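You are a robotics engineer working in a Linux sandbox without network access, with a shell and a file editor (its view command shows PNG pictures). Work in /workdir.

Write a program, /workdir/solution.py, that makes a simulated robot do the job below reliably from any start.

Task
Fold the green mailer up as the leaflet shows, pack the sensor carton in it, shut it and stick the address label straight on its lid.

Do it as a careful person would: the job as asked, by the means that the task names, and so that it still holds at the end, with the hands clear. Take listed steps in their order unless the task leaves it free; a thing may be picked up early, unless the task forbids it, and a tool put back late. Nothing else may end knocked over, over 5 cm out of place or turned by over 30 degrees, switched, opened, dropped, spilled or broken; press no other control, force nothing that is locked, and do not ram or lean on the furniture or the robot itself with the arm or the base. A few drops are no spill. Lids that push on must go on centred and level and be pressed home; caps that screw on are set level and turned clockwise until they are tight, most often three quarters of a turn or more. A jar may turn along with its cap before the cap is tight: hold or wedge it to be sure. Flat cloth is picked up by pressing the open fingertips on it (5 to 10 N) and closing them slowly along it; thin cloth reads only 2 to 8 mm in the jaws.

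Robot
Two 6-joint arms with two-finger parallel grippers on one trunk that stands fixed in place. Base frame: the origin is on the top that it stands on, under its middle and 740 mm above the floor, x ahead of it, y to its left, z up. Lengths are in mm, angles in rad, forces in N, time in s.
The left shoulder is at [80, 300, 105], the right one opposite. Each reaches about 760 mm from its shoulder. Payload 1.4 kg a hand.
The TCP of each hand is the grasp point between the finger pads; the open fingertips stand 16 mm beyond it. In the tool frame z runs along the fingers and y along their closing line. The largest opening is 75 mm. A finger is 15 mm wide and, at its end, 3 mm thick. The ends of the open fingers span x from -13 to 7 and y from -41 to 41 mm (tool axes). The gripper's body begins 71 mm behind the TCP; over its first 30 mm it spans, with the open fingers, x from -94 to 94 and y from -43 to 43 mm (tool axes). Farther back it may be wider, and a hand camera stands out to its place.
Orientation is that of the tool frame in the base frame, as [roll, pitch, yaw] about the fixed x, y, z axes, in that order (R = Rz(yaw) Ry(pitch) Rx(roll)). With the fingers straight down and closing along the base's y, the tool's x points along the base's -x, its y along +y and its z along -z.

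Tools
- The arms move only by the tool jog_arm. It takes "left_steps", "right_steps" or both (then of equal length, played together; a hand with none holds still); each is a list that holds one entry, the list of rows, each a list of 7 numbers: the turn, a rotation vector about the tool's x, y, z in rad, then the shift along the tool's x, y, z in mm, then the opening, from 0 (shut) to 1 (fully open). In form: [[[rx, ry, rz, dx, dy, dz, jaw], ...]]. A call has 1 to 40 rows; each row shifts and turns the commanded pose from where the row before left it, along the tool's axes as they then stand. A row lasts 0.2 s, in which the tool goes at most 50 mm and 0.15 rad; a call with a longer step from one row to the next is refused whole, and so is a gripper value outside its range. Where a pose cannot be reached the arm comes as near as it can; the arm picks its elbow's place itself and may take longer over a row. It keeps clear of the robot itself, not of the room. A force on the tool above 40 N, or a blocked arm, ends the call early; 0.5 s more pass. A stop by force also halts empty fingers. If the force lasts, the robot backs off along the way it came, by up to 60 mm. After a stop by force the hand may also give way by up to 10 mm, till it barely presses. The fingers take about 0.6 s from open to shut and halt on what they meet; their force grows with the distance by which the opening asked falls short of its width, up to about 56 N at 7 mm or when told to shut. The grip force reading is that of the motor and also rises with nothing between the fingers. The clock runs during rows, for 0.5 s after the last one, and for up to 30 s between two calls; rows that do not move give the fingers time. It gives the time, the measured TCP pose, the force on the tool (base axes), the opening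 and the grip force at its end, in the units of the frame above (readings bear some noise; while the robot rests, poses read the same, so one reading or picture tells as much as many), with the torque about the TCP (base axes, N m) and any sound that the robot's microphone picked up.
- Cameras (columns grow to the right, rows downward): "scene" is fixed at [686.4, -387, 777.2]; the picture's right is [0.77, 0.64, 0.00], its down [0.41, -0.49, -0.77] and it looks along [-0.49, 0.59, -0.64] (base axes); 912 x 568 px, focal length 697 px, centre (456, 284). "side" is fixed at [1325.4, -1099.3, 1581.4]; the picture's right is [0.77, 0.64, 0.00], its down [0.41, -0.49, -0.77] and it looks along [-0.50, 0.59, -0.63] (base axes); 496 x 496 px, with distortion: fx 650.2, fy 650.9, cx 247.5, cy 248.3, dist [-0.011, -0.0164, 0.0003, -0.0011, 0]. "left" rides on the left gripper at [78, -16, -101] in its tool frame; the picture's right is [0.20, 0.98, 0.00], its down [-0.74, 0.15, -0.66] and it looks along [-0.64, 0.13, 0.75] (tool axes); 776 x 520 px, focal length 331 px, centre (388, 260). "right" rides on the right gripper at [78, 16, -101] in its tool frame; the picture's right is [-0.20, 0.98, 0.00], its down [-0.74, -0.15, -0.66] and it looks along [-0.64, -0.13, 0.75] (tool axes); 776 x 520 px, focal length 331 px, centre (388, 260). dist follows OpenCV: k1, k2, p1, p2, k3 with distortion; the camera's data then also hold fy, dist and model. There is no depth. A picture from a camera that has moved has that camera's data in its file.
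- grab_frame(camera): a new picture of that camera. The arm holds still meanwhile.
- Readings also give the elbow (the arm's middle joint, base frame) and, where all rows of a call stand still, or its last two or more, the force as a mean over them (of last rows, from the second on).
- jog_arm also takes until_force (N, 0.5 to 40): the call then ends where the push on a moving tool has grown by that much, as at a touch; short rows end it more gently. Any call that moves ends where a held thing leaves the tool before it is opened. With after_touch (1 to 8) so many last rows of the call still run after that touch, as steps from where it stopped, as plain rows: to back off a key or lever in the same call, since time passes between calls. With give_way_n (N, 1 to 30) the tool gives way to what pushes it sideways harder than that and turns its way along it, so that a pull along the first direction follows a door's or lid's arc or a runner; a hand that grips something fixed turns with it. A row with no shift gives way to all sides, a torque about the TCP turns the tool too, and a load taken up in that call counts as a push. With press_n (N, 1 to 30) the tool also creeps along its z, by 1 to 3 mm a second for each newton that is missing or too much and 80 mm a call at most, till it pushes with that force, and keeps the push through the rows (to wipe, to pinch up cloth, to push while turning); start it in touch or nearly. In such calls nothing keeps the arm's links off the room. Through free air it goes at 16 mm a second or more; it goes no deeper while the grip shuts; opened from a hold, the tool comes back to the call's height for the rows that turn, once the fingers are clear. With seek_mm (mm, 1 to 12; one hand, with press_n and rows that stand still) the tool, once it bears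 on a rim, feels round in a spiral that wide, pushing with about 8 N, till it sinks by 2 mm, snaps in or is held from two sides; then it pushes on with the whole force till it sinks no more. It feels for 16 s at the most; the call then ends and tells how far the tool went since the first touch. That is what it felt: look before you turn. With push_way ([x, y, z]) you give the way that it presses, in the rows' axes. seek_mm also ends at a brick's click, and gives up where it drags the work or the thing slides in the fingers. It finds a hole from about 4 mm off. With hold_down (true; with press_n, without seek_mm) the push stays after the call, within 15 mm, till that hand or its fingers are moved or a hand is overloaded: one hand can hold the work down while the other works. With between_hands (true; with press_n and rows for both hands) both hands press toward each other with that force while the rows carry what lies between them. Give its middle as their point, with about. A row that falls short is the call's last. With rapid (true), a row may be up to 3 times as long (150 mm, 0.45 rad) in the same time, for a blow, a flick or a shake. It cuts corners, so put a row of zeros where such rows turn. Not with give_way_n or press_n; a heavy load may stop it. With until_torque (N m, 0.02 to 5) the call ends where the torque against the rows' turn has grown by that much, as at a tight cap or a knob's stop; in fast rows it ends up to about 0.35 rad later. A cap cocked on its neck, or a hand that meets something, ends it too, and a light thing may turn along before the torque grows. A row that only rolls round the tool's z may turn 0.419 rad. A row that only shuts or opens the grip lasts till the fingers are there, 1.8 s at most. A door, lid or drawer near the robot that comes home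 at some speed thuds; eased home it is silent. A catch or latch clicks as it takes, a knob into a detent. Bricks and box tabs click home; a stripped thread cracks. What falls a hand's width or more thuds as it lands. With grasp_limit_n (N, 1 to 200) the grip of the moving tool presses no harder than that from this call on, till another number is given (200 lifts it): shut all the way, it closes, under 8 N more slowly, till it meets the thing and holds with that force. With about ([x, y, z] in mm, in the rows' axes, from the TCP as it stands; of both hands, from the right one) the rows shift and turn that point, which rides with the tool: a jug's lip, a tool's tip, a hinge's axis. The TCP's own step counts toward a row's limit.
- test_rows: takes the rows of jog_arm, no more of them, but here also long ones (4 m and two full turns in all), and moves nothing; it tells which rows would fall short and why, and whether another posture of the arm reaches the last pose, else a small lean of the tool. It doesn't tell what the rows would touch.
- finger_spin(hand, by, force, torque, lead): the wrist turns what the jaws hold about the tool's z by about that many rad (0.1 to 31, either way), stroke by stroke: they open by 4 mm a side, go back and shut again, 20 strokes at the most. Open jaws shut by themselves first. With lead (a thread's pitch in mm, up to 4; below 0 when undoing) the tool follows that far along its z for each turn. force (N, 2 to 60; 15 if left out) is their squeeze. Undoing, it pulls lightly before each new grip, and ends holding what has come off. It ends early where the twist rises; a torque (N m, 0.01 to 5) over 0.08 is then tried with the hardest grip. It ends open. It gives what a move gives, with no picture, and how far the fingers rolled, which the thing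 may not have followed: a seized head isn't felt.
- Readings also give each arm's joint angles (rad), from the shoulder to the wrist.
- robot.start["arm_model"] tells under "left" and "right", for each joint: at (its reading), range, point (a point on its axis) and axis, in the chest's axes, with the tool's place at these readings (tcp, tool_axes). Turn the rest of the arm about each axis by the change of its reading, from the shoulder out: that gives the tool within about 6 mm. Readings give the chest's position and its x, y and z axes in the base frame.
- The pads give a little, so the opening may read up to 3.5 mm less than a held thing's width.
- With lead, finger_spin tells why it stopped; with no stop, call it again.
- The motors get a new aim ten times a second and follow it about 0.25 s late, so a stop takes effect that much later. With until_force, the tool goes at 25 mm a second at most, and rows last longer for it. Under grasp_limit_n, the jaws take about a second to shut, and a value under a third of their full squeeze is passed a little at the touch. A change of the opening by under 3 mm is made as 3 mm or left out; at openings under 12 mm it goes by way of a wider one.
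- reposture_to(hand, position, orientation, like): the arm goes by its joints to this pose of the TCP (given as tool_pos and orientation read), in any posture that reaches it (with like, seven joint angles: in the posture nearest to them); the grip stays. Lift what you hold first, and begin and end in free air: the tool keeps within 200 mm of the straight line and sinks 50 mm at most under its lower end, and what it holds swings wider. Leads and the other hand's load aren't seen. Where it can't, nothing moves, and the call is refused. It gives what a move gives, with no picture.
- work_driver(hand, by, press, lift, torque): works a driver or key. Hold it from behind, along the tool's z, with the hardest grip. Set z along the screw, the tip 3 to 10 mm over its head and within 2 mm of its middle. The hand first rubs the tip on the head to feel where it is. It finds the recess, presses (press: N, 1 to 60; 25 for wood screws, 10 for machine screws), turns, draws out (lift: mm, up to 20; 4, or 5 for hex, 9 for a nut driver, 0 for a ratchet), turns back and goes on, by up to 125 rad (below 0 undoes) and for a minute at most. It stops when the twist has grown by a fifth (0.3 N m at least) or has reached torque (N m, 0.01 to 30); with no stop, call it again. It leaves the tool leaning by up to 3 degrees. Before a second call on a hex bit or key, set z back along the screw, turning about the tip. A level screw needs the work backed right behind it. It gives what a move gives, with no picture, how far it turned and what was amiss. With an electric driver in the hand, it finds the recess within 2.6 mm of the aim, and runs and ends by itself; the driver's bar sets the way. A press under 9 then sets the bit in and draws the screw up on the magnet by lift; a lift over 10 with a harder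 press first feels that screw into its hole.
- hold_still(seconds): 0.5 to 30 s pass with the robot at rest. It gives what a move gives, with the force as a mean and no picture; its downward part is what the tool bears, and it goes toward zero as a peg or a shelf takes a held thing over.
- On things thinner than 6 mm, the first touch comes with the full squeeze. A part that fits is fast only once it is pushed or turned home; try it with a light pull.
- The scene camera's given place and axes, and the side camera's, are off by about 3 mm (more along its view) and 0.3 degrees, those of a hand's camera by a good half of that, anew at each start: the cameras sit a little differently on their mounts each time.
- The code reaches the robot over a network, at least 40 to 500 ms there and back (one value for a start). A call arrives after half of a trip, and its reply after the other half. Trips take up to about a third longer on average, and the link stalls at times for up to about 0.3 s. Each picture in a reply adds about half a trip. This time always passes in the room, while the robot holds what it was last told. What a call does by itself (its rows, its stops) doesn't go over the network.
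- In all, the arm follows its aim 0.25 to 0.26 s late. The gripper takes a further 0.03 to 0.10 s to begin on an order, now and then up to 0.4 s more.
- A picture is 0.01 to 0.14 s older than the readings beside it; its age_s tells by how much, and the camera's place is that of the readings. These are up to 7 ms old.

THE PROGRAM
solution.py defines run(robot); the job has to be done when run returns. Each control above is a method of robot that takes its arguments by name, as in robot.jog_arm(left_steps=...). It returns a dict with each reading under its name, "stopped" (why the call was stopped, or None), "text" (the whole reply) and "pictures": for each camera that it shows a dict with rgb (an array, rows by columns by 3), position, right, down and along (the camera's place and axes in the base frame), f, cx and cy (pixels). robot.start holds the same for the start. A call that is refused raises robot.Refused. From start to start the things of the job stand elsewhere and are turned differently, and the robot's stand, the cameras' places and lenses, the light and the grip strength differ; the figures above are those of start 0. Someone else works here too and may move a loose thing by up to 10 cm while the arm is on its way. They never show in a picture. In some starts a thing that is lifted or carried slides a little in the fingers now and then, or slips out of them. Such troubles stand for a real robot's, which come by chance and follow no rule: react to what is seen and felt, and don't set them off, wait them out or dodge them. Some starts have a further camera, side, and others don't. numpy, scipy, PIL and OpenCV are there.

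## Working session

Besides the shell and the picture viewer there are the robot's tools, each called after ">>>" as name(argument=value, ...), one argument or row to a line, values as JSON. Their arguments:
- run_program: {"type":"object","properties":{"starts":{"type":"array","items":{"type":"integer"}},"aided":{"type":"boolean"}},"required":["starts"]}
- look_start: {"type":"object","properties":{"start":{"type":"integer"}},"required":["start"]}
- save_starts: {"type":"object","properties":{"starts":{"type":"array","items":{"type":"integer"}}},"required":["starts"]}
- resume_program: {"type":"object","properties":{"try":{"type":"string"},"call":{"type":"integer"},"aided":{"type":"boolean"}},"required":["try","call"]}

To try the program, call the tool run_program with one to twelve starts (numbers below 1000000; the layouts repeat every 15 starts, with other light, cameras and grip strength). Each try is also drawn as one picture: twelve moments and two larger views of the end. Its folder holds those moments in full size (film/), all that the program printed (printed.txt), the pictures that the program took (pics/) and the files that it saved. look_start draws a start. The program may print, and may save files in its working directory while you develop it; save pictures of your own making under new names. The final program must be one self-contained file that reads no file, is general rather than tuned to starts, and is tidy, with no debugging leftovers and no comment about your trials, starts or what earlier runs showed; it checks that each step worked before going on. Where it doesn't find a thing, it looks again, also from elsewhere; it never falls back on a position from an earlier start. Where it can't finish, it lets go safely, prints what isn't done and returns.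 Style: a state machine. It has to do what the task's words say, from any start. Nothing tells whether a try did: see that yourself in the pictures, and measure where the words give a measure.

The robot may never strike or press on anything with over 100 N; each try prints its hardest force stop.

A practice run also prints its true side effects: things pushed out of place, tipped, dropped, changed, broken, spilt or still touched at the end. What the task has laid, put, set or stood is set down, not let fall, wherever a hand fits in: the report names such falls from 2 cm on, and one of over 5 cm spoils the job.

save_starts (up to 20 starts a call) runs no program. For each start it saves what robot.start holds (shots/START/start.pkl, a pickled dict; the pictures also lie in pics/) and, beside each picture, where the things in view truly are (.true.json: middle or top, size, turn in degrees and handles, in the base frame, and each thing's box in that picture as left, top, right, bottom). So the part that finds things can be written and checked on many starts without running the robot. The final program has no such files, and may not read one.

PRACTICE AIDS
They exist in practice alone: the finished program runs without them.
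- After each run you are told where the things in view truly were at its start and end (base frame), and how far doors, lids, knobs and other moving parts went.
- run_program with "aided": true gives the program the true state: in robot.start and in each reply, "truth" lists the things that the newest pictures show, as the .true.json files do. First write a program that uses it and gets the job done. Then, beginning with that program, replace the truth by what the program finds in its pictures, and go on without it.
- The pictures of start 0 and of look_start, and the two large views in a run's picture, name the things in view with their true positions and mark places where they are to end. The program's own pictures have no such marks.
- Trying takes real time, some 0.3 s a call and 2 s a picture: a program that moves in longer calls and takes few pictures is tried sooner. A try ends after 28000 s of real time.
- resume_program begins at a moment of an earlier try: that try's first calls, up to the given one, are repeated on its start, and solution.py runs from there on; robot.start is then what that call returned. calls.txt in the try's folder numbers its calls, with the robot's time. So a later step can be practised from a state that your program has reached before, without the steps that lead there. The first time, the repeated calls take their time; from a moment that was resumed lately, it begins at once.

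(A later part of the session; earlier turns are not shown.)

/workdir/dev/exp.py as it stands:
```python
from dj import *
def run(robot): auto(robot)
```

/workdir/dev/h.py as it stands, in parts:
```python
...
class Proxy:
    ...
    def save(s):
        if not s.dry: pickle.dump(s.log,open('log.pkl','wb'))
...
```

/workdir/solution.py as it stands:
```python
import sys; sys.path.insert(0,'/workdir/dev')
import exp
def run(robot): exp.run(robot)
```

```bash
cd /workdir/dev; python3 build.py; mkdir -p /workdir/bak/07; cp -r /workdir/src /workdir/solution.py /workdir/bak/07/; wc /workdir/solution.py; grep -n "trace\|open(\|pickle\|truth" /workdir/solution.py; python3 -c "import ast;ast.parse(open('/workdir/solution.py').read())"; head -40 /workdir/solution.py
```

```text
undefined set() lines 2589 False
  2589  15306 129429 /workdir/solution.py
"""Fold the mailer, pack the sensor carton in it, shut it and stick the address label on its lid.

A tracker fits a model of the mailer's panels to the pictures, and learns the arms' errors from them too.
Each move is chosen from a family of grips by the room that it leaves. The state machine `Job`, at the end,
looks at how things stand and does the next step. Lengths are in mm, forces in N, joint angles in rad and
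other angles in degrees.
"""
from collections import Counter
from contextlib import suppress
from functools import lru_cache, partial
from itertools import product

import cv2
import numpy as np
from scipy.ndimage import map_coordinates
from scipy.spatial import ConvexHull, cKDTree
from scipy.spatial.transform import Rotation

LEFT, RIGHT = "left", "right"
HANDS = (LEFT, RIGHT)
X, Y, Z = np.eye(3)


# ---------------------------------------------------------------- geometry

def vec(*v):
    return np.array(v, float)


def unit(v):
    return np.asarray(v, float) / np.linalg.norm(v)


def sin(degrees):
    return np.sin(np.radians(degrees))


def cos(degrees):
    return np.cos(np.radians(degrees))
```

>>> run_program(
  starts=[400,401,402,403,404,405,406,407,408,409,410,411],
)

```text
start 400: the program ran to its end; ended at 1172 s after 480 calls; force stops 0; side effects: none; picture: runs/078_start400/film.png
truly, at the start (base frame, mm): green mailer middle [287.0, 187.0, 2.0], turned 66.0 degrees; sensor carton middle [126.0, -119.0, 16.0], turned 89.0 degrees; green mailer inside top [283.0, 189.0, 3.0], turned 66.0 degrees; address label middle [140.0, 551.0, 75.0], turned 89.0 degrees; green mailer right front ear middle [408.0, 254.0, 2.0], turned to -0.0 degrees (shut 90.0, open 0.0); green mailer right wall top middle [347.0, 325.0, 2.0], turned to 0.0 degrees (shut 90.0, open 0.0); green mailer right outer wall middle [334.0, 295.0, 2.0], turned to -0.0 degrees (shut 90.0, open 0.0); green mailer right inner wall middle [359.0, 354.0, 2.0], turned to 0.0 degrees (shut 90.0, open 0.0); green mailer front wall middle [365.0, 153.0, 2.0], turned to 0.0 degrees (shut 90.0, open 0.0); green mailer right back ear middle [253.0, 322.0, 2.0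], turned to 0.0 degrees (shut 90.0, open 0.0); green mailer back wall middle [208.0, 222.0, 2.0], turned to -0.0 degrees (shut 90.0, open 0.0); green mailer right lid wing middle [170.0, 346.0, 2.0], turned to 0.0 degrees (shut 90.0, open 0.0); green mailer left front ear middle [320.0, 53.0, 2.0], turned to -0.0 degrees (shut 90.0, open 0.0); green mailer left outer wall middle [240.0, 80.0, 2.0], turned to -0.0 degrees (shut 90.0, open 0.0); green mailer lid middle [131.0, 255.0, 2.0], turned to -0.0 degrees (shut 90.0, open 0.0); green mailer left back ear middle [166.0, 121.0, 2.0], turned to 0.0 degrees (shut 90.0, open 0.0)
truly, at the end (base frame, mm): green mailer middle [335.0, -34.0, 2.0], turned -91.0 degrees; sensor carton middle [337.0, -32.0, 19.0], turned 90.0 degrees; green mailer inside top [339.0, -34.0, 3.0], turned -91.0 degrees; address label middle [328.0, -56.0, 59.0], turned -89.0 degrees; label feeder middle [104.0, 552.0, 38.0], turned 89.0 degrees; mailer leaflet middle [-164.0, 231.0, 133.0], turned 91.0 degrees
truly, parts that move: green mailer right front ear turns from 90 (shut) to 0 (open) degrees: -0 at the start, -6.7 to 161.1 on the way, 89.5 at the end; green mailer right wall top turns from 90 (shut) to 0 (open) degrees: 0 at the start, 0 to 98.4 on the way, 81.7 at the end; green mailer right outer wall turns from 90 (shut) to 0 (open) degrees: -0 at the start, -0 to 90.4 on the way, 89.6 at the end; green mailer right inner wall turns from 90 (shut) to 0 (open) degrees: 0 at the start, 0 to 102.8 on the way, 97.6 at the end; green mailer front wall turns from 90 (shut) to 0 (open) degrees: 0 at the start, 0 to 139.7 on the way, 89.2 at the end; green mailer right back ear turns from 90 (shut) to 0 (open) degrees: 0 at the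 start, -29.9 to 148.4 on the way, 89.5 at the end; green mailer back wall turns from 90 (shut) to 0 (open) degrees: -0 at the start, -0.9 to 148.7 on the way, 91.2 at the end; green mailer right lid wing turns from 90 (shut) to 0 (open) degrees: 0 at the start, -32.5 to 142.7 on the way, 89 at the end
Done.

start 401: the program ran to its end; ended at 1055 s after 499 calls; force stops 0; side effects: none; picture: runs/078_start401/film.png
truly, at the start (base frame, mm): green mailer middle [216.0, 303.0, 2.0], turned 111.0 degrees; sensor carton middle [114.0, -47.0, 16.0], turned 79.0 degrees; green mailer inside top [212.0, 301.0, 3.0], turned 111.0 degrees; address label middle [84.0, 590.0, 75.0], turned 89.0 degrees; green mailer left front ear middle [333.0, 230.0, 2.0], turned to -0.0 degrees (shut 90.0, open 0.0); green mailer front wall middle [295.0, 333.0, 2.0], turned to 0.0 degrees (shut 90.0, open 0.0); green mailer left outer wall middle [257.0, 193.0, 2.0], turned to -0.0 degrees (shut 90.0, open 0.0); green mailer left wall top middle [269.0, 163.0, 2.0], turned to 0.0 degrees (shut 90.0, open 0.0); green mailer right front ear middle [255.0, 435.0, 2.0], turned to -0.0 degrees (shut 90.0, open 0.0); green mailer left inner wall middle [280.0, 133.0, 2.0], turned to 0.0 degrees (shut 90.0, open 0.0); green mailer right outer wall middle [174.0, 413.0, 2.0], turned to -0.0 degrees (shut 90.0, open 0.0); green mailer left back ear middle [176.0, 170.0, 2.0], turned to 0.0 degrees (shut 90.0, open 0.0); green mailer back wall middle [136.0, 272.0, 2.0], turned to -0.0 degrees (shut 90.0, open 0.0); green mailer right wall top middle [162.0, 443.0, 2.0], turned to 0.0 degrees (shut 90.0, open 0.0); green mailer right inner wall middle [151.0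, 473.0, 2.0], turned to 0.0 degrees (shut 90.0, open 0.0); green mailer right back ear middle [98.0, 375.0, 2.0], turned to 0.0 degrees (shut 90.0, open 0.0)
truly, at the end (base frame, mm): green mailer middle [300.0, -33.0, 2.0], turned -88.0 degrees; sensor carton middle [306.0, -32.0, 19.0], turned 91.0 degrees; green mailer inside top [304.0, -33.0, 3.0], turned -88.0 degrees; address label middle [297.0, -51.0, 59.0], turned -87.0 degrees; label feeder middle [48.0, 591.0, 38.0], turned 89.0 degrees; green mailer right front ear middle [270.0, -119.0, 30.0], turned to 89.5 degrees (shut 90.0, open 0.0); green mailer right wall top middle [302.0, -118.0, 60.0], turned to 80.8 degrees (shut 90.0, open 0.0)
truly, parts that move: green mailer left front ear turns from 90 (shut) to 0 (open) degrees: -0 at the start, -7.8 to 161.1 on the way, 89.5 at the end; green mailer front wall turns from 90 (shut) to 0 (open) degrees: 0 at the start, 0 to 140.2 on the way, 89.2 at the end; green mailer left outer wall turns from 90 (shut) to 0 (open) degrees: -0 at the start, -0.1 to 90.4 on the way, 89.5 at the end; green mailer left wall top turns from 90 (shut) to 0 (open) degrees: 0 at the start, -0.1 to 98.2 on the way, 94.1 at the end; green mailer right front ear turns from 90 (shut) to 0 (open) degrees: -0 at the start, -7.8 to 164 on the way, 89.5 at the end; green mailer left inner wall turns from 90 (shut) to 0 (open) degrees: 0 at the start, 0 to 107 on the way, 84.9 at the end; green mailer right outer wall turns from 90 (shut) to 0 (open) degrees: -0 at the start, -0 to 90.3 on the way, 89.6 at the end; green mailer left back ear turns from 90 (shut) to 0 (open) degrees: 0 at the start, -13.3 to 152 on the way, 89.5 at the end
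Done.

start 402: the program ran to its end; ended at 1088 s after 489 calls; force stops 0; side effects: none; picture: runs/078_start402/film.png
truly, at the start (base frame, mm): green mailer middle [282.0, 221.0, 2.0], turned 106.0 degrees; sensor carton middle [138.0, -110.0, 16.0], turned 90.0 degrees; green mailer inside top [278.0, 220.0, 3.0], turned 106.0 degrees; address label middle [129.0, 560.0, 75.0], turned 90.0 degrees; green mailer front wall middle [364.0, 244.0, 2.0], turned to 0.0 degrees (shut 90.0, open 0.0); green mailer right front ear middle [332.0, 349.0, 2.0], turned to -0.0 degrees (shut 90.0, open 0.0); green mailer right outer wall middle [249.0, 334.0, 2.0], turned to -0.0 degrees (shut 90.0, open 0.0); green mailer left front ear middle [393.0, 138.0, 2.0], turned to -0.0 degrees (shut 90.0, open 0.0); green mailer right wall top middle [241.0, 365.0, 2.0], turned to 0.0 degrees (shut 90.0, open 0.0); green mailer right inner wall middle [232.0, 395.0, 2.0], turned to 0.0 degrees (shut 90.0, open 0.0); green mailer left outer wall middle [314.0, 108.0, 2.0], turned to -0.0 degrees (shut 90.0, open 0.0); green mailer back wall middle [199.0, 197.0, 2.0], turned to -0.0 degrees (shut 90.0, open 0.0); green mailer right back ear middle [171.0, 303.0, 2.0], turned to 0.0 degrees (shut 90.0, open 0.0); green mailer left wall top middle [323.0, 77.0, 2.0], turned to 0.0 degrees (shut 90.0, open 0.0); green mailer left inner wall middle [332.0, 46.0, 2.0], turned to 0.0 degrees (shut 90.0, open 0.0); green mailer left back ear middle [231.0, 92.0, 2.0], turned to 0.0 degrees (shut 90.0, open 0.0)
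truly, at the end (base frame, mm): green mailer middle [330.0, -38.0, 2.0], turned -92.0 degrees; sensor carton middle [337.0, -36.0, 19.0], turned 89.0 degrees; green mailer inside top [334.0, -38.0, 3.0], turned -92.0 degrees; address label middle [327.0, -56.0, 59.0], turned -91.0 degrees; label feeder middle [93.0, 559.0, 38.0], turned 90.0 degrees; green mailer right front ear middle [296.0, -122.0, 30.0], turned to 89.5 degrees (shut 90.0, open 0.0); green mailer right wall top middle [327.0, -123.0, 60.0], turned to 88.1 degrees (shut 90.0, open 0.0)
truly, parts that move: green mailer front wall turns from 90 (shut) to 0 (open) degrees: 0 at the start, 0 to 139.6 on the way, 89.2 at the end; green mailer right front ear turns from 90 (shut) to 0 (open) degrees: -0 at the start, -6.7 to 164.4 on the way, 89.5 at the end; green mailer right outer wall turns from 90 (shut) to 0 (open) degrees: -0 at the start, -0 to 90.3 on the way, 89.5 at the end; green mailer left front ear turns from 90 (shut) to 0 (open) degrees: -0 at the start, -6.7 to 164.8 on the way, 89.5 at the end; green mailer right wall top turns from 90 (shut) to 0 (open) degrees: 0 at the start, -0.2 to 98.3 on the way, 88.1 at the end; green mailer right inner wall turns from 90 (shut) to 0 (open) degrees: 0 at the start, -0.2 to 106.4 on the way, 91.2 at the end; green mailer left outer wall turns from 90 (shut) to 0 (open) degrees: -0 at the start, -0.1 to 90.4 on the way, 89.5 at the end; green mailer back wall turns from 90 (shut) to 0 (open) degrees: -0 at the start, -0.6 to 149.1 on the way, 91.2 at the end
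Done.

start 403: the program ran to its end; ended at 1036 s after 488 calls; force stops 0; side effects: none; picture: runs/078_start403/film.png
truly, at the start (base frame, mm): green mailer middle [262.0, 288.0, 2.0], turned 68.0 degrees; sensor carton middle [134.0, -110.0, 16.0], turned 90.0 degrees; green mailer inside top [258.0, 289.0, 3.0], turned 68.0 degrees; address label middle [129.0, 560.0, 75.0], turned 90.0 degrees; green mailer right front ear middle [382.0, 357.0, 2.0], turned to -0.0 degrees (shut 90.0, open 0.0); green mailer front wall middle [341.0, 255.0, 2.0], turned to 0.0 degrees (shut 90.0, open 0.0); green mailer right outer wall middle [307.0, 396.0, 2.0], turned to -0.0 degrees (shut 90.0, open 0.0); green mailer right wall top middle [319.0, 426.0, 2.0], turned to 0.0 degrees (shut 90.0, open 0.0); green mailer right inner wall middle [331.0, 456.0, 2.0], turned to 0.0 degrees (shut 90.0, open 0.0); green mailer left front ear middle [298.0, 154.0, 2.0], turned to -0.0 degrees (shut 90.0, open 0.0); green mailer right back ear middle [226.0, 421.0, 2.0], turned to 0.0 degrees (shut 90.0, open 0.0); green mailer left outer wall middle [217.0, 179.0, 2.0], turned to -0.0 degrees (shut 90.0, open 0.0); green mailer back wall middle [183.0, 321.0, 2.0], turned to -0.0 degrees (shut 90.0, open 0.0); green mailer left wall top middle [205.0, 149.0, 2.0], turned to 0.0 degrees (shut 90.0, open 0.0); green mailer left back ear middle [142.0, 218.0, 2.0], turned to 0.0 degrees (shut 90.0, open 0.0); green mailer left inner wall middle [193.0, 120.0, 2.0], turned to 0.0 degrees (shut 90.0, open 0.0)
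truly, at the end (base frame, mm): green mailer middle [339.0, -34.0, 2.0], turned -90.0 degrees; sensor carton middle [344.0, -33.0, 19.0], turned 90.0 degrees; green mailer inside top [343.0, -34.0, 3.0], turned -90.0 degrees; address label middle [337.0, -52.0, 59.0], turned -89.0 degrees; label feeder middle [93.0, 560.0, 38.0], turned 90.0 degrees
truly, parts that move: green mailer right front ear turns from 90 (shut) to 0 (open) degrees: -0 at the start, -7.4 to 158.9 on the way, 89.5 at the end; green mailer front wall turns from 90 (shut) to 0 (open) degrees: 0 at the start, 0 to 140 on the way, 89.3 at the end; green mailer right outer wall turns from 90 (shut) to 0 (open) degrees: -0 at the start, -0 to 90.3 on the way, 89.6 at the end; green mailer right wall top turns from 90 (shut) to 0 (open) degrees: 0 at the start, -0.1 to 98.4 on the way, 82.5 at the end; green mailer right inner wall turns from 90 (shut) to 0 (open) degrees: 0 at the start, -0.1 to 111.5 on the way, 96.7 at the end; green mailer left front ear turns from 90 (shut) to 0 (open) degrees: -0 at the start, -7.4 to 163.1 on the way, 89.5 at the end; green mailer right back ear turns from 90 (shut) to 0 (open) degrees: 0 at the start, -28 to 151.1 on the way, 89.5 at the end; green mailer left outer wall turns from 90 (shut) to 0 (open) degrees: -0 at the start, -0 to 90.4 on the way, 89.5 at the end
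Done.

start 404: the program ran to its end; ended at 1195 s after 490 calls; force stops 0; side effects: none; picture: runs/078_start404/film.png
truly, at the start (base frame, mm): green mailer middle [241.0, 208.0, 2.0], turned 58.0 degrees; sensor carton middle [125.0, -127.0, 16.0], turned 89.0 degrees; green mailer inside top [237.0, 210.0, 3.0], turned 58.0 degrees; address label middle [131.0, 543.0, 75.0], turned 89.0 degrees; green mailer right front ear middle [370.0, 257.0, 2.0], turned to -0.0 degrees (shut 90.0, open 0.0); green mailer right wall top middle [320.0, 335.0, 2.0], turned to 0.0 degrees (shut 90.0, open 0.0); green mailer right inner wall middle [337.0, 362.0, 2.0], turned to 0.0 degrees (shut 90.0, open 0.0); green mailer right outer wall middle [303.0, 308.0, 2.0], turned to -0.0 degrees (shut 90.0, open 0.0); green mailer front wall middle [313.0, 163.0, 2.0], turned to 0.0 degrees (shut 90.0, open 0.0); green mailer right back ear middle [227.0, 346.0, 2.0], turned to 0.0 degrees (shut 90.0, open 0.0); green mailer back wall middle [168.0, 253.0, 2.0], turned to -0.0 degrees (shut 90.0, open 0.0); green mailer right lid wing middle [148.0, 382.0, 2.0], turned to 0.0 degrees (shut 90.0, open 0.0); green mailer left front ear middle [254.0, 70.0, 2.0], turned to -0.0 degrees (shut 90.0, open 0.0); green mailer left outer wall middle [178.0, 108.0, 2.0], turned to -0.0 degrees (shut 90.0, open 0.0); green mailer lid middle [97.0, 298.0, 2.0], turned to -0.0 degrees (shut 90.0, open 0.0); green mailer left back ear middle [111.0, 159.0, 2.0], turned to 0.0 degrees (shut 90.0, open 0.0)
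truly, at the end (base frame, mm): green mailer middle [343.0, -34.0, 2.0], turned -91.0 degrees; sensor carton middle [345.0, -36.0, 19.0], turned 88.0 degrees; green mailer inside top [347.0, -34.0, 3.0], turned -91.0 degrees; address label middle [339.0, -57.0, 59.0], turned -90.0 degrees; label feeder middle [95.0, 544.0, 38.0], turned 89.0 degrees
truly, parts that move: green mailer right front ear turns from 90 (shut) to 0 (open) degrees: -0 at the start, -7.7 to 164.9 on the way, 89.5 at the end; green mailer right wall top turns from 90 (shut) to 0 (open) degrees: 0 at the start, 0 to 98.3 on the way, 82 at the end; green mailer right inner wall turns from 90 (shut) to 0 (open) degrees: 0 at the start, 0 to 110.9 on the way, 97.2 at the end; green mailer right outer wall turns from 90 (shut) to 0 (open) degrees: -0 at the start, -0 to 90.4 on the way, 89.6 at the end; green mailer front wall turns from 90 (shut) to 0 (open) degrees: 0 at the start, 0 to 140.1 on the way, 89.3 at the end; green mailer right back ear turns from 90 (shut) to 0 (open) degrees: 0 at the start, -33.8 to 154.7 on the way, 89.5 at the end; green mailer back wall turns from 90 (shut) to 0 (open) degrees: -0 at the start, -2.5 to 149.7 on the way, 91.1 at the end; green mailer right lid wing turns from 90 (shut) to 0 (open) degrees: 0 at the start, -32.5 to 141.6 on the way, 89 at the end
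Done.

start 405: the program ran to its end; ended at 1015 s after 491 calls; force stops 0; side effects: none; picture: runs/078_start405/film.png
truly, at the start (base frame, mm): green mailer middle [261.0, 243.0, 2.0], turned 127.0 degrees; sensor carton middle [125.0, -120.0, 16.0], turned 89.0 degrees; green mailer inside top [258.0, 241.0, 3.0], turned 127.0 degrees; address label middle [138.0, 550.0, 75.0], turned 89.0 degrees; green mailer front wall middle [330.0, 294.0, 2.0], turned to 0.0 degrees (shut 90.0, open 0.0); green mailer left front ear middle [395.0, 206.0, 2.0], turned to -0.0 degrees (shut 90.0, open 0.0); green mailer right front ear middle [263.0, 382.0, 2.0], turned to -0.0 degrees (shut 90.0, open 0.0); green mailer left outer wall middle [332.0, 149.0, 2.0], turned to -0.0 degrees (shut 90.0, open 0.0); green mailer left wall top middle [351.0, 123.0, 2.0], turned to 0.0 degrees (shut 90.0, open 0.0); green mailer left inner wall middle [370.0, 98.0, 2.0], turned to 0.0 degrees (shut 90.0, open 0.0); green mailer right outer wall middle [191.0, 338.0, 2.0], turned to -0.0 degrees (shut 90.0, open 0.0); green mailer back wall middle [193.0, 192.0, 2.0], turned to -0.0 degrees (shut 90.0, open 0.0); green mailer right wall top middle [172.0, 363.0, 2.0], turned to 0.0 degrees (shut 90.0, open 0.0); green mailer left back ear middle [260.0, 105.0, 2.0], turned to 0.0 degrees (shut 90.0, open 0.0); green mailer right inner wall middle [153.0, 389.0, 2.0], turned to 0.0 degrees (shut 90.0, open 0.0); green mailer right back ear middle [128.0, 281.0, 2.0], turned to 0.0 degrees (shut 90.0, open 0.0)
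truly, at the end (base frame, mm): green mailer middle [340.0, -33.0, 2.0], turned -91.0 degrees; sensor carton middle [347.0, -29.0, 19.0], turned 89.0 degrees; green mailer inside top [344.0, -33.0, 3.0], turned -91.0 degrees; address label middle [337.0, -55.0, 59.0], turned -90.0 degrees; label feeder middle [102.0, 551.0, 38.0], turned 89.0 degrees
truly, parts that move: green mailer front wall turns from 90 (shut) to 0 (open) degrees: 0 at the start, 0 to 140.3 on the way, 89.3 at the end; green mailer left front ear turns from 90 (shut) to 0 (open) degrees: -0 at the start, -8 to 165 on the way, 89.5 at the end; green mailer right front ear turns from 90 (shut) to 0 (open) degrees: -0 at the start, -8 to 163.1 on the way, 89.5 at the end; green mailer left outer wall turns from 90 (shut) to 0 (open) degrees: -0 at the start, -0 to 90.4 on the way, 89.5 at the end; green mailer left wall top turns from 90 (shut) to 0 (open) degrees: 0 at the start, 0 to 98.3 on the way, 93.7 at the end; green mailer left inner wall turns from 90 (shut) to 0 (open) degrees: 0 at the start, 0 to 110.3 on the way, 85.6 at the end; green mailer right outer wall turns from 90 (shut) to 0 (open) degrees: -0 at the start, -0.1 to 90.4 on the way, 89.6 at the end; green mailer back wall turns from 90 (shut) to 0 (open) degrees: -0 at the start, -0.3 to 149 on the way, 91.1 at the end
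Done.

start 406: the program ran to its end; ended at 1145 s after 496 calls; force stops 0; side effects: none; picture: runs/078_start406/film.png
truly, at the start (base frame, mm): green mailer middle [199.0, 242.0, 2.0], turned 103.0 degrees; sensor carton middle [136.0, -116.0, 16.0], turned 91.0 degrees; green mailer inside top [195.0, 241.0, 3.0], turned 103.0 degrees; address label middle [124.0, 554.0, 75.0], turned 91.0 degrees; green mailer front wall middle [282.0, 262.0, 2.0], turned to 0.0 degrees (shut 90.0, open 0.0); green mailer right front ear middle [256.0, 368.0, 2.0], turned to -0.0 degrees (shut 90.0, open 0.0); green mailer left front ear middle [307.0, 154.0, 2.0], turned to -0.0 degrees (shut 90.0, open 0.0); green mailer right outer wall middle [172.0, 356.0, 2.0], turned to -0.0 degrees (shut 90.0, open 0.0); green mailer left outer wall middle [226.0, 127.0, 2.0], turned to -0.0 degrees (shut 90.0, open 0.0); green mailer right wall top middle [164.0, 388.0, 2.0], turned to 0.0 degrees (shut 90.0, open 0.0); green mailer left wall top middle [234.0, 96.0, 2.0], turned to 0.0 degrees (shut 90.0, open 0.0); green mailer right inner wall middle [157.0, 418.0, 2.0], turned to 0.0 degrees (shut 90.0, open 0.0); green mailer left inner wall middle [241.0, 65.0, 2.0], turned to 0.0 degrees (shut 90.0, open 0.0); green mailer back wall middle [116.0, 222.0, 2.0], turned to -0.0 degrees (shut 90.0, open 0.0); green mailer right back ear middle [92.0, 329.0, 2.0], turned to 0.0 degrees (shut 90.0, open 0.0); green mailer left back ear middle [143.0, 115.0, 2.0], turned to 0.0 degrees (shut 90.0, open 0.0)
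truly, at the end (base frame, mm): green mailer middle [331.0, -33.0, 2.0], turned -88.0 degrees; sensor carton middle [338.0, -33.0, 19.0], turned 92.0 degrees; green mailer inside top [335.0, -33.0, 3.0], turned -88.0 degrees; address label middle [330.0, -51.0, 59.0], turned -87.0 degrees; label feeder middle [88.0, 554.0, 38.0], turned 91.0 degrees; green mailer right front ear middle [301.0, -119.0, 30.0], turned to 89.5 degrees (shut 90.0, open 0.0)
truly, parts that move: green mailer front wall turns from 90 (shut) to 0 (open) degrees: 0 at the start, 0 to 140.2 on the way, 89.2 at the end; green mailer right front ear turns from 90 (shut) to 0 (open) degrees: -0 at the start, -7.9 to 164 on the way, 89.5 at the end; green mailer left front ear turns from 90 (shut) to 0 (open) degrees: -0 at the start, -7.9 to 160.5 on the way, 89.5 at the end; green mailer right outer wall turns from 90 (shut) to 0 (open) degrees: -0 at the start, -0 to 90.4 on the way, 89.6 at the end; green mailer left outer wall turns from 90 (shut) to 0 (open) degrees: -0 at the start, -0 to 90.4 on the way, 89.5 at the end; green mailer right wall top turns from 90 (shut) to 0 (open) degrees: 0 at the start, -0.1 to 98.6 on the way, 82 at the end; green mailer left wall top turns from 90 (shut) to 0 (open) degrees: 0 at the start, -0.1 to 98.3 on the way, 93.5 at the end; green mailer right inner wall turns from 90 (shut) to 0 (open) degrees: 0 at the start, -0.1 to 105.9 on the way, 97.3 at the end
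Done.

start 407: the program ran to its end; ended at 990 s after 475 calls; force stops 0; side effects: none; picture: runs/078_start407/film.png
truly, at the start (base frame, mm): green mailer middle [215.0, 319.0, 2.0], turned 69.0 degrees; sensor carton middle [91.0, -84.0, 16.0], turned 90.0 degrees; green mailer inside top [212.0, 320.0, 3.0], turned 69.0 degrees; address label middle [87.0, 586.0, 75.0], turned 90.0 degrees; green mailer front wall middle [295.0, 288.0, 2.0], turned to 0.0 degrees (shut 90.0, open 0.0); green mailer right front ear middle [333.0, 391.0, 2.0], turned to -0.0 degrees (shut 90.0, open 0.0); green mailer left front ear middle [255.0, 186.0, 2.0], turned to -0.0 degrees (shut 90.0, open 0.0); green mailer right outer wall middle [257.0, 428.0, 2.0], turned to -0.0 degrees (shut 90.0, open 0.0); green mailer right wall top middle [269.0, 459.0, 2.0], turned to 0.0 degrees (shut 90.0, open 0.0); green mailer right inner wall middle [280.0, 488.0, 2.0], turned to 0.0 degrees (shut 90.0, open 0.0); green mailer left outer wall middle [174.0, 209.0, 2.0], turned to -0.0 degrees (shut 90.0, open 0.0); green mailer left wall top middle [162.0, 178.0, 2.0], turned to 0.0 degrees (shut 90.0, open 0.0); green mailer back wall middle [135.0, 349.0, 2.0], turned to -0.0 degrees (shut 90.0, open 0.0); green mailer right back ear middle [176.0, 451.0, 2.0], turned to 0.0 degrees (shut 90.0, open 0.0); green mailer left inner wall middle [151.0, 149.0, 2.0], turned to 0.0 degrees (shut 90.0, open 0.0); green mailer left back ear middle [98.0, 246.0, 2.0], turned to 0.0 degrees (shut 90.0, open 0.0)
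truly, at the end (base frame, mm): green mailer middle [290.0, -36.0, 2.0], turned -90.0 degrees; sensor carton middle [293.0, -36.0, 19.0], turned 90.0 degrees; green mailer inside top [294.0, -36.0, 3.0], turned -90.0 degrees; address label middle [289.0, -56.0, 59.0], turned -90.0 degrees; label feeder middle [51.0, 586.0, 38.0], turned 90.0 degrees; green mailer right wall top middle [290.0, -121.0, 60.0], turned to 82.7 degrees (shut 90.0, open 0.0); green mailer right front ear middle [258.0, -121.0, 30.0], turned to 89.5 degrees (shut 90.0, open 0.0); green mailer right outer wall middle [290.0, -124.0, 31.0], turned to 89.6 degrees (shut 90.0, open 0.0)
truly, parts that move: green mailer front wall turns from 90 (shut) to 0 (open) degrees: 0 at the start, 0 to 139.9 on the way, 89.3 at the end; green mailer right front ear turns from 90 (shut) to 0 (open) degrees: -0 at the start, -7.3 to 163.7 on the way, 89.5 at the end; green mailer left front ear turns from 90 (shut) to 0 (open) degrees: -0 at the start, -7.3 to 160.5 on the way, 89.5 at the end; green mailer right outer wall turns from 90 (shut) to 0 (open) degrees: -0 at the start, -0 to 90.4 on the way, 89.6 at the end; green mailer right wall top turns from 90 (shut) to 0 (open) degrees: 0 at the start, -0.1 to 98.5 on the way, 82.7 at the end; green mailer right inner wall turns from 90 (shut) to 0 (open) degrees: 0 at the start, -0.1 to 110.2 on the way, 96.6 at the end; green mailer left outer wall turns from 90 (shut) to 0 (open) degrees: -0 at the start, -0.2 to 90.4 on the way, 89.5 at the end; green mailer left wall top turns from 90 (shut) to 0 (open) degrees: 0 at the start, -0.2 to 97.9 on the way, 93.7 at the end
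Done.

start 408: the program ran to its end; ended at 1180 s after 498 calls; force stops 1, the hardest at 40 N; side effects: none; picture: runs/078_start408/film.png
truly, at the start (base frame, mm): green mailer middle [219.0, 241.0, 2.0], turned 64.0 degrees; sensor carton middle [130.0, -105.0, 16.0], turned 91.0 degrees; green mailer inside top [215.0, 243.0, 3.0], turned 64.0 degrees; address label middle [112.0, 565.0, 75.0], turned 91.0 degrees; green mailer right front ear middle [343.0, 302.0, 2.0], turned to -0.0 degrees (shut 90.0, open 0.0); green mailer right outer wall middle [271.0, 346.0, 2.0], turned to -0.0 degrees (shut 90.0, open 0.0); green mailer right wall top middle [285.0, 376.0, 2.0], turned to 0.0 degrees (shut 90.0, open 0.0); green mailer front wall middle [295.0, 203.0, 2.0], turned to 0.0 degrees (shut 90.0, open 0.0); green mailer right inner wall middle [299.0, 404.0, 2.0], turned to 0.0 degrees (shut 90.0, open 0.0); green mailer right back ear middle [192.0, 377.0, 2.0], turned to 0.0 degrees (shut 90.0, open 0.0); green mailer left front ear middle [245.0, 105.0, 2.0], turned to -0.0 degrees (shut 90.0, open 0.0); green mailer back wall middle [142.0, 279.0, 2.0], turned to -0.0 degrees (shut 90.0, open 0.0); green mailer left outer wall middle [167.0, 136.0, 2.0], turned to -0.0 degrees (shut 90.0, open 0.0); green mailer right lid wing middle [109.0, 405.0, 2.0], turned to 0.0 degrees (shut 90.0, open 0.0); green mailer left wall top middle [152.0, 107.0, 2.0], turned to 0.0 degrees (shut 90.0, open 0.0); green mailer left back ear middle [94.0, 180.0, 2.0], turned to 0.0 degrees (shut 90.0, open 0.0)
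truly, at the end (base frame, mm): green mailer middle [340.0, -31.0, 2.0], turned -92.0 degrees; sensor carton middle [348.0, -30.0, 19.0], turned 88.0 degrees; green mailer inside top [344.0, -31.0, 3.0], turned -92.0 degrees; address label middle [335.0, -53.0, 59.0], turned -90.0 degrees; label feeder middle [76.0, 564.0, 38.0], turned 91.0 degrees
truly, parts that move: green mailer right front ear turns from 90 (shut) to 0 (open) degrees: -0 at the start, -6.4 to 161.8 on the way, 89.5 at the end; green mailer right outer wall turns from 90 (shut) to 0 (open) degrees: -0 at the start, -0 to 90.4 on the way, 89.6 at the end; green mailer right wall top turns from 90 (shut) to 0 (open) degrees: 0 at the start, -0.1 to 98.3 on the way, 82.9 at the end; green mailer front wall turns from 90 (shut) to 0 (open) degrees: 0 at the start, 0 to 139.2 on the way, 89.2 at the end; green mailer right inner wall turns from 90 (shut) to 0 (open) degrees: 0 at the start, 0 to 107.6 on the way, 96.3 at the end; green mailer right back ear turns from 90 (shut) to 0 (open) degrees: 0 at the start, -28.7 to 155 on the way, 89.5 at the end; green mailer left front ear turns from 90 (shut) to 0 (open) degrees: -0 at the start, -6.4 to 157.6 on the way, 89.5 at the end; green mailer back wall turns from 90 (shut) to 0 (open) degrees: -0 at the start, -0.4 to 148.4 on the way, 91.2 at the end
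Done.

start 409: the program ran to its end; ended at 1021 s after 464 calls; force stops 0; side effects: none; picture: runs/078_start409/film.png
truly, at the start (base frame, mm): green mailer middle [223.0, 279.0, 2.0], turned 112.0 degrees; sensor carton middle [127.0, -106.0, 16.0], turned 90.0 degrees; green mailer inside top [219.0, 278.0, 3.0], turned 112.0 degrees; address label middle [119.0, 564.0, 75.0], turned 90.0 degrees; green mailer front wall middle [302.0, 311.0, 2.0], turned to 0.0 degrees (shut 90.0, open 0.0); green mailer left front ear middle [342.0, 209.0, 2.0], turned to -0.0 degrees (shut 90.0, open 0.0); green mailer right front ear middle [260.0, 413.0, 2.0], turned to -0.0 degrees (shut 90.0, open 0.0); green mailer left outer wall middle [267.0, 171.0, 2.0], turned to -0.0 degrees (shut 90.0, open 0.0); green mailer left wall top middle [279.0, 141.0, 2.0], turned to 0.0 degrees (shut 90.0, open 0.0); green mailer left inner wall middle [291.0, 111.0, 2.0], turned to 0.0 degrees (shut 90.0, open 0.0); green mailer right outer wall middle [179.0, 388.0, 2.0], turned to -0.0 degrees (shut 90.0, open 0.0); green mailer back wall middle [144.0, 247.0, 2.0], turned to -0.0 degrees (shut 90.0, open 0.0); green mailer left back ear middle [186.0, 146.0, 2.0], turned to 0.0 degrees (shut 90.0, open 0.0); green mailer right wall top middle [167.0, 418.0, 2.0], turned to 0.0 degrees (shut 90.0, open 0.0); green mailer right inner wall middle [155.0, 448.0, 2.0], turned to 0.0 degrees (shut 90.0, open 0.0); green mailer right back ear middle [104.0, 350.0, 2.0], turned to 0.0 degrees (shut 90.0, open 0.0)
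truly, at the end (base frame, mm): green mailer middle [332.0, -33.0, 2.0], turned -91.0 degrees; sensor carton middle [340.0, -33.0, 19.0], turned 89.0 degrees; green mailer inside top [336.0, -33.0, 3.0], turned -91.0 degrees; address label middle [328.0, -56.0, 59.0], turned -89.0 degrees; label feeder middle [83.0, 564.0, 38.0], turned 90.0 degrees; green mailer right front ear middle [299.0, -118.0, 30.0], turned to 89.5 degrees (shut 90.0, open 0.0); green mailer right wall top middle [331.0, -118.0, 59.0], turned to 93.8 degrees (shut 90.0, open 0.0)
truly, parts that move: green mailer front wall turns from 90 (shut) to 0 (open) degrees: 0 at the start, 0 to 138.4 on the way, 89.3 at the end; green mailer left front ear turns from 90 (shut) to 0 (open) degrees: -0 at the start, -5.1 to 164 on the way, 89.5 at the end; green mailer right front ear turns from 90 (shut) to 0 (open) degrees: -0 at the start, -5.1 to 166.6 on the way, 89.5 at the end; green mailer left outer wall turns from 90 (shut) to 0 (open) degrees: -0 at the start, -0 to 90.4 on the way, 89.5 at the end; green mailer left wall top turns from 90 (shut) to 0 (open) degrees: 0 at the start, 0 to 98.4 on the way, 93.6 at the end; green mailer left inner wall turns from 90 (shut) to 0 (open) degrees: 0 at the start, 0 to 108.7 on the way, 85.6 at the end; green mailer right outer wall turns from 90 (shut) to 0 (open) degrees: -0 at the start, -0 to 90 on the way, 89.5 at the end; green mailer back wall turns from 90 (shut) to 0 (open) degrees: -0 at the start, -0.2 to 149.1 on the way, 91.2 at the end
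Done.

start 410: the program ran to its end; ended at 1027 s after 480 calls; force stops 0; side effects: none; picture: runs/078_start410/film.png
truly, at the start (base frame, mm): green mailer middle [305.0, 215.0, 2.0], turned 90.0 degrees; sensor carton middle [142.0, -128.0, 16.0], turned 90.0 degrees; green mailer inside top [301.0, 215.0, 3.0], turned 90.0 degrees; address label middle [141.0, 542.0, 75.0], turned 90.0 degrees; green mailer right front ear middle [389.0, 325.0, 2.0], turned to -0.0 degrees (shut 90.0, open 0.0); green mailer front wall middle [390.0, 215.0, 2.0], turned to -0.0 degrees (shut 90.0, open 0.0); green mailer right outer wall middle [305.0, 333.0, 2.0], turned to -0.0 degrees (shut 90.0, open 0.0); green mailer right wall top middle [305.0, 365.0, 2.0], turned to 0.0 degrees (shut 90.0, open 0.0); green mailer right inner wall middle [305.0, 397.0, 2.0], turned to 0.0 degrees (shut 90.0, open 0.0); green mailer right back ear middle [221.0, 325.0, 2.0], turned to 0.0 degrees (shut 90.0, open 0.0); green mailer left front ear middle [389.0, 105.0, 2.0], turned to -0.0 degrees (shut 90.0, open 0.0); green mailer back wall middle [219.0, 215.0, 2.0], turned to -0.0 degrees (shut 90.0, open 0.0); green mailer left outer wall middle [305.0, 98.0, 2.0], turned to -0.0 degrees (shut 90.0, open 0.0); green mailer left wall top middle [305.0, 65.0, 2.0], turned to 0.0 degrees (shut 90.0, open 0.0); green mailer left back ear middle [221.0, 105.0, 2.0], turned to 0.0 degrees (shut 90.0, open 0.0); green mailer right lid wing middle [134.0, 313.0, 2.0], turned to 0.0 degrees (shut 90.0, open 0.0)
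truly, at the end (base frame, mm): green mailer middle [337.0, -31.0, 2.0], turned -92.0 degrees; sensor carton middle [341.0, -32.0, 19.0], turned 89.0 degrees; address label middle [329.0, -51.0, 59.0], turned -92.0 degrees; label feeder middle [105.0, 542.0, 38.0], turned 90.0 degrees
truly, parts that move: green mailer right front ear turns from 90 (shut) to 0 (open) degrees: -0 at the start, -4.8 to 164.2 on the way, 89.5 at the end; green mailer front wall turns from 90 (shut) to 0 (open) degrees: -0 at the start, -0 to 138.2 on the way, 89.3 at the end; green mailer right outer wall turns from 90 (shut) to 0 (open) degrees: -0 at the start, -0 to 90.4 on the way, 89.5 at the end; green mailer right wall top turns from 90 (shut) to 0 (open) degrees: 0 at the start, -0.1 to 98.3 on the way, 93.7 at the end; green mailer right inner wall turns from 90 (shut) to 0 (open) degrees: 0 at the start, -0.1 to 104.3 on the way, 85.6 at the end; green mailer right back ear turns from 90 (shut) to 0 (open) degrees: 0 at the start, -30.2 to 150.9 on the way, 89.5 at the end; green mailer left front ear turns from 90 (shut) to 0 (open) degrees: -0 at the start, -4.8 to 163.5 on the way, 89.5 at the end; green mailer back wall turns from 90 (shut) to 0 (open) degrees: -0 at the start, -0.1 to 148.8 on the way, 91.2 at the end
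Done.

start 411: the program ran to its end; ended at 1069 s after 501 calls; force stops 1, the hardest at 40 N; side effects: none; picture: runs/078_start411/film.png
truly, at the start (base frame, mm): green mailer middle [209.0, 215.0, 2.0], turned 98.0 degrees; sensor carton middle [138.0, -123.0, 16.0], turned 91.0 degrees; green mailer inside top [205.0, 214.0, 3.0], turned 98.0 degrees; address label middle [119.0, 547.0, 75.0], turned 91.0 degrees; green mailer front wall middle [294.0, 227.0, 2.0], turned to 0.0 degrees (shut 90.0, open 0.0); green mailer right front ear middle [277.0, 335.0, 2.0], turned to -0.0 degrees (shut 90.0, open 0.0); green mailer left front ear middle [308.0, 118.0, 2.0], turned to -0.0 degrees (shut 90.0, open 0.0); green mailer right outer wall middle [193.0, 331.0, 2.0], turned to -0.0 degrees (shut 90.0, open 0.0); green mailer right wall top middle [188.0, 363.0, 2.0], turned to 0.0 degrees (shut 90.0, open 0.0); green mailer right inner wall middle [183.0, 395.0, 2.0], turned to 0.0 degrees (shut 90.0, open 0.0); green mailer left outer wall middle [226.0, 98.0, 2.0], turned to -0.0 degrees (shut 90.0, open 0.0); green mailer left wall top middle [230.0, 66.0, 2.0], turned to 0.0 degrees (shut 90.0, open 0.0); green mailer right back ear middle [110.0, 311.0, 2.0], turned to 0.0 degrees (shut 90.0, open 0.0); green mailer back wall middle [124.0, 203.0, 2.0], turned to -0.0 degrees (shut 90.0, open 0.0); green mailer left inner wall middle [235.0, 35.0, 2.0], turned to 0.0 degrees (shut 90.0, open 0.0); green mailer left back ear middle [141.0, 94.0, 2.0], turned to 0.0 degrees (shut 90.0, open 0.0)
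truly, at the end (base frame, mm): green mailer middle [334.0, -33.0, 2.0], turned -91.0 degrees; sensor carton middle [342.0, -33.0, 19.0], turned 89.0 degrees; address label middle [332.0, -55.0, 59.0], turned -89.0 degrees; label feeder middle [83.0, 546.0, 38.0], turned 91.0 degrees
truly, parts that move: green mailer front wall turns from 90 (shut) to 0 (open) degrees: 0 at the start, 0 to 139.5 on the way, 89.2 at the end; green mailer right front ear turns from 90 (shut) to 0 (open) degrees: -0 at the start, -6.7 to 163.9 on the way, 89.5 at the end; green mailer left front ear turns from 90 (shut) to 0 (open) degrees: -0 at the start, -6.7 to 156.7 on the way, 89.5 at the end; green mailer right outer wall turns from 90 (shut) to 0 (open) degrees: -0 at the start, -0 to 90.3 on the way, 89.6 at the end; green mailer right wall top turns from 90 (shut) to 0 (open) degrees: 0 at the start, -0.1 to 98.3 on the way, 82 at the end; green mailer right inner wall turns from 90 (shut) to 0 (open) degrees: 0 at the start, -0.1 to 107.3 on the way, 97.2 at the end; green mailer left outer wall turns from 90 (shut) to 0 (open) degrees: -0 at the start, -0 to 90.3 on the way, 89.6 at the end; green mailer left wall top turns from 90 (shut) to 0 (open) degrees: 0 at the start, -0.1 to 98.2 on the way, 93.7 at the end
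Done.
```

```bash
cd /workdir; ls runs/078_start400 runs/078_start400/film; for k in 400 401 402 403 404 405 406 407 408 409 410 411; do echo "$k: $(tr '\n' '|' < runs/078_start$k/printed.txt)"; done
```

```text
runs/078_start400:
calls.txt
film
film.png
pics
printed.txt
solution.py

runs/078_start400/film:
00_0s.png
01_88s.png
02_149s.png
03_295s.png
04_421s.png
05_563s.png
06_683s.png
07_835s.png
08_868s.png
09_940s.png
10_1013s.png
11_1172s.png
400: Done.|
401: Done.|
402: Done.|
403: Done.|
404: Done.|
405: Done.|
406: Done.|
407: Done.|
408: Done.|
409: Done.|
410: Done.|
411: Done.|
```

View /workdir/runs/078_start400/film.png

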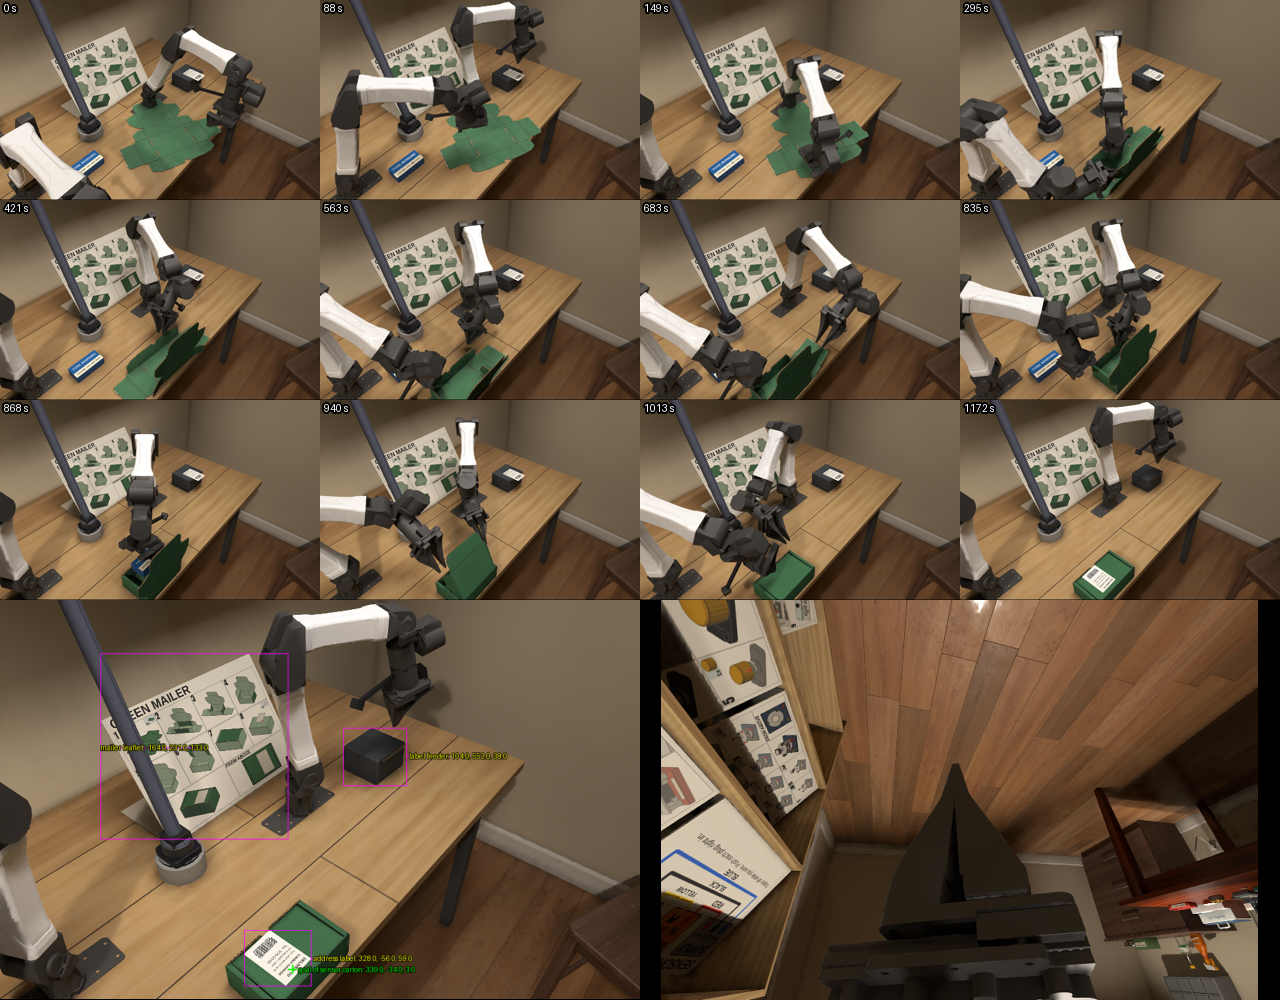

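```bash
cd /workdir; python3 - <<'P'
from PIL import Image, ImageDraw
import glob, numpy as np, cv2
tiles=[]
for k in range(400,412):
    f=sorted(glob.glob(f'runs/078_start{k}/film/11_*.png'))[0]
    im=Image.open(f).convert('RGB'); a=np.array(im)
    hsv=cv2.cvtColor(a,cv2.COLOR_RGB2HSV)
    m=((hsv[...,0]>45)&(hsv[...,0]<90)&(hsv[...,1]>70)).astype(np.uint8)
    m[:a.shape[0]//2]=0
    m=cv2.morphologyEx(m,cv2.MORPH_CLOSE,np.ones((15,15)))
    n,l,s,c=cv2.connectedComponentsWithStats(m)
    i=1+np.argmax(s[1:,4]); x,y=s[i,0]+s[i,2]//2,s[i,1]+s[i,3]//2
    r=int(a.shape[1]*0.125)
    t=im.crop((x-r,y-r*3//4-10,x+r,y+r*3//4+10)).resize((400,330),Image.LANCZOS)
    ImageDraw.Draw(t).text((4,4),str(k),fill='yellow'); tiles.append(t)
print(im.size)
W=Image.new('RGB',(1600,990))
for i,t in enumerate(tiles): W.paste(t,((i%4)*400,(i//4)*330))
W.save('v/m.png')
P
ls v | head -50; grep -n "LABEL\|label" src/f_label.py | head -40
```

```text
(640, 400)
flat.png
leaf.png
m.png
m0.png
m1.png
m2.png
rect.py
rect2.py
4:# ---------------------------------------------------------------- the label
6:JUTS = 27   # mm of the label that are clear of the feeder
10:LABEL_ON_LID = apply(ON_LID, cuboid((-50, 50), (-36, 36), (0, 4)))
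11:PIN = (-12, 6)  # the spot of the label that is pressed first
16:    """Ways to take the label from its feeder and to stick it on the lid."""
18:    def note_label(self, place):
19:        self.label = level(place, place[3])
20:        self.things["feeder"] = apply(self.label, block(*FEEDER))
22:    def pinching_label(self, label, lean, free, bend, rise, gap=0.0, back=0.0):
23:        """`free` mm of the label, up to the fingertips, rise from its plane; the fingers slope by `bend`."""
26:        point = (LABEL[0] / 2 - PINCH - free) * X + free * vec(cos(rise), 0, sin(rise))
27:        return Step(label @ placed(point, R, TIP - Y * gap / 2 + back * Z), gap, touch=["lid"])
34:            step = self.pinching_label(self.label, lean, 0, bend, 0, gap, back)
36:            step.pose = frame(self.label[:3, :3] @ end) @ step.pose
41:                *(self.pinching_label(self.label, lean, free, bend, bend) for free in (40, 80, 130))]
44:        """The free end goes down first. `amiss` is how far the label sits from where the hand means it to be."""
46:        steps = [self.pinching_label(frame(height * Z) @ goal, lean, free, bend, rise) for height, free, rise
49:        return steps + [self.pinching_label(goal, lean, 42, bend, 0.42 * bend, 14, back) for back in (0, 45, 100)]
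55:            "take the label", lambda lean, bend: self.peeling_steps(lean, bend) + self.laying_steps(lean), options)
61:        place, sure = find_label(view)
62:        self.trace("before", LEFT, (place, sure, self.label[:3, 3]))
63:        if sure and np.linalg.norm(place[:2] - self.label[:2, 3]) > 15:
64:            self.note_label(place)
65:            raise Failed("the label is not where it was")
78:        return Step(placed(point, goal[:3, :3] @ aimed(*aim), TIP), 0, -push * Z, touch=["lid", "label"])
83:    def held_label(self):
84:        held = self.pose(LEFT) @ inv(self.pinching_label(np.eye(4), self.lean, 0, 0, 0).pose)
85:        return held @ turn_about((LABEL[0] / 2 - PINCH) * X, Y, -SAG)
87:    def offer_label(self):
88:        """Hold the label over its place. Gives the shift and turn by which the right hand sees it miss that;
95:        held = self.held_label()
96:        self.things["label"] = apply(held, block((-57, -40, -6), (47, 40, 6)))
103:                goal, held, view = self.tracker.base() @ ON_LID, self.held_label(), self.views[0]
105:                amiss, sure = fit_label(view, lambda numbers: goal @ level(numbers) @ inv(goal) @ held, 70)
106:                self.trace("label", LEFT, (amiss, sure))
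110:            raise Failed("got no good view of the label over the lid")
113:    def label_on_lid(self):
114:        """The shift and turn of the label from its place on the lid; None if it isn't seen there."""
115:        self.riders["label"] = LABEL_ON_LID
120:                amiss, sure = fit_label(view, lambda numbers: self.tracker.base() @ ON_LID @ level(numbers), LABEL[0])
```

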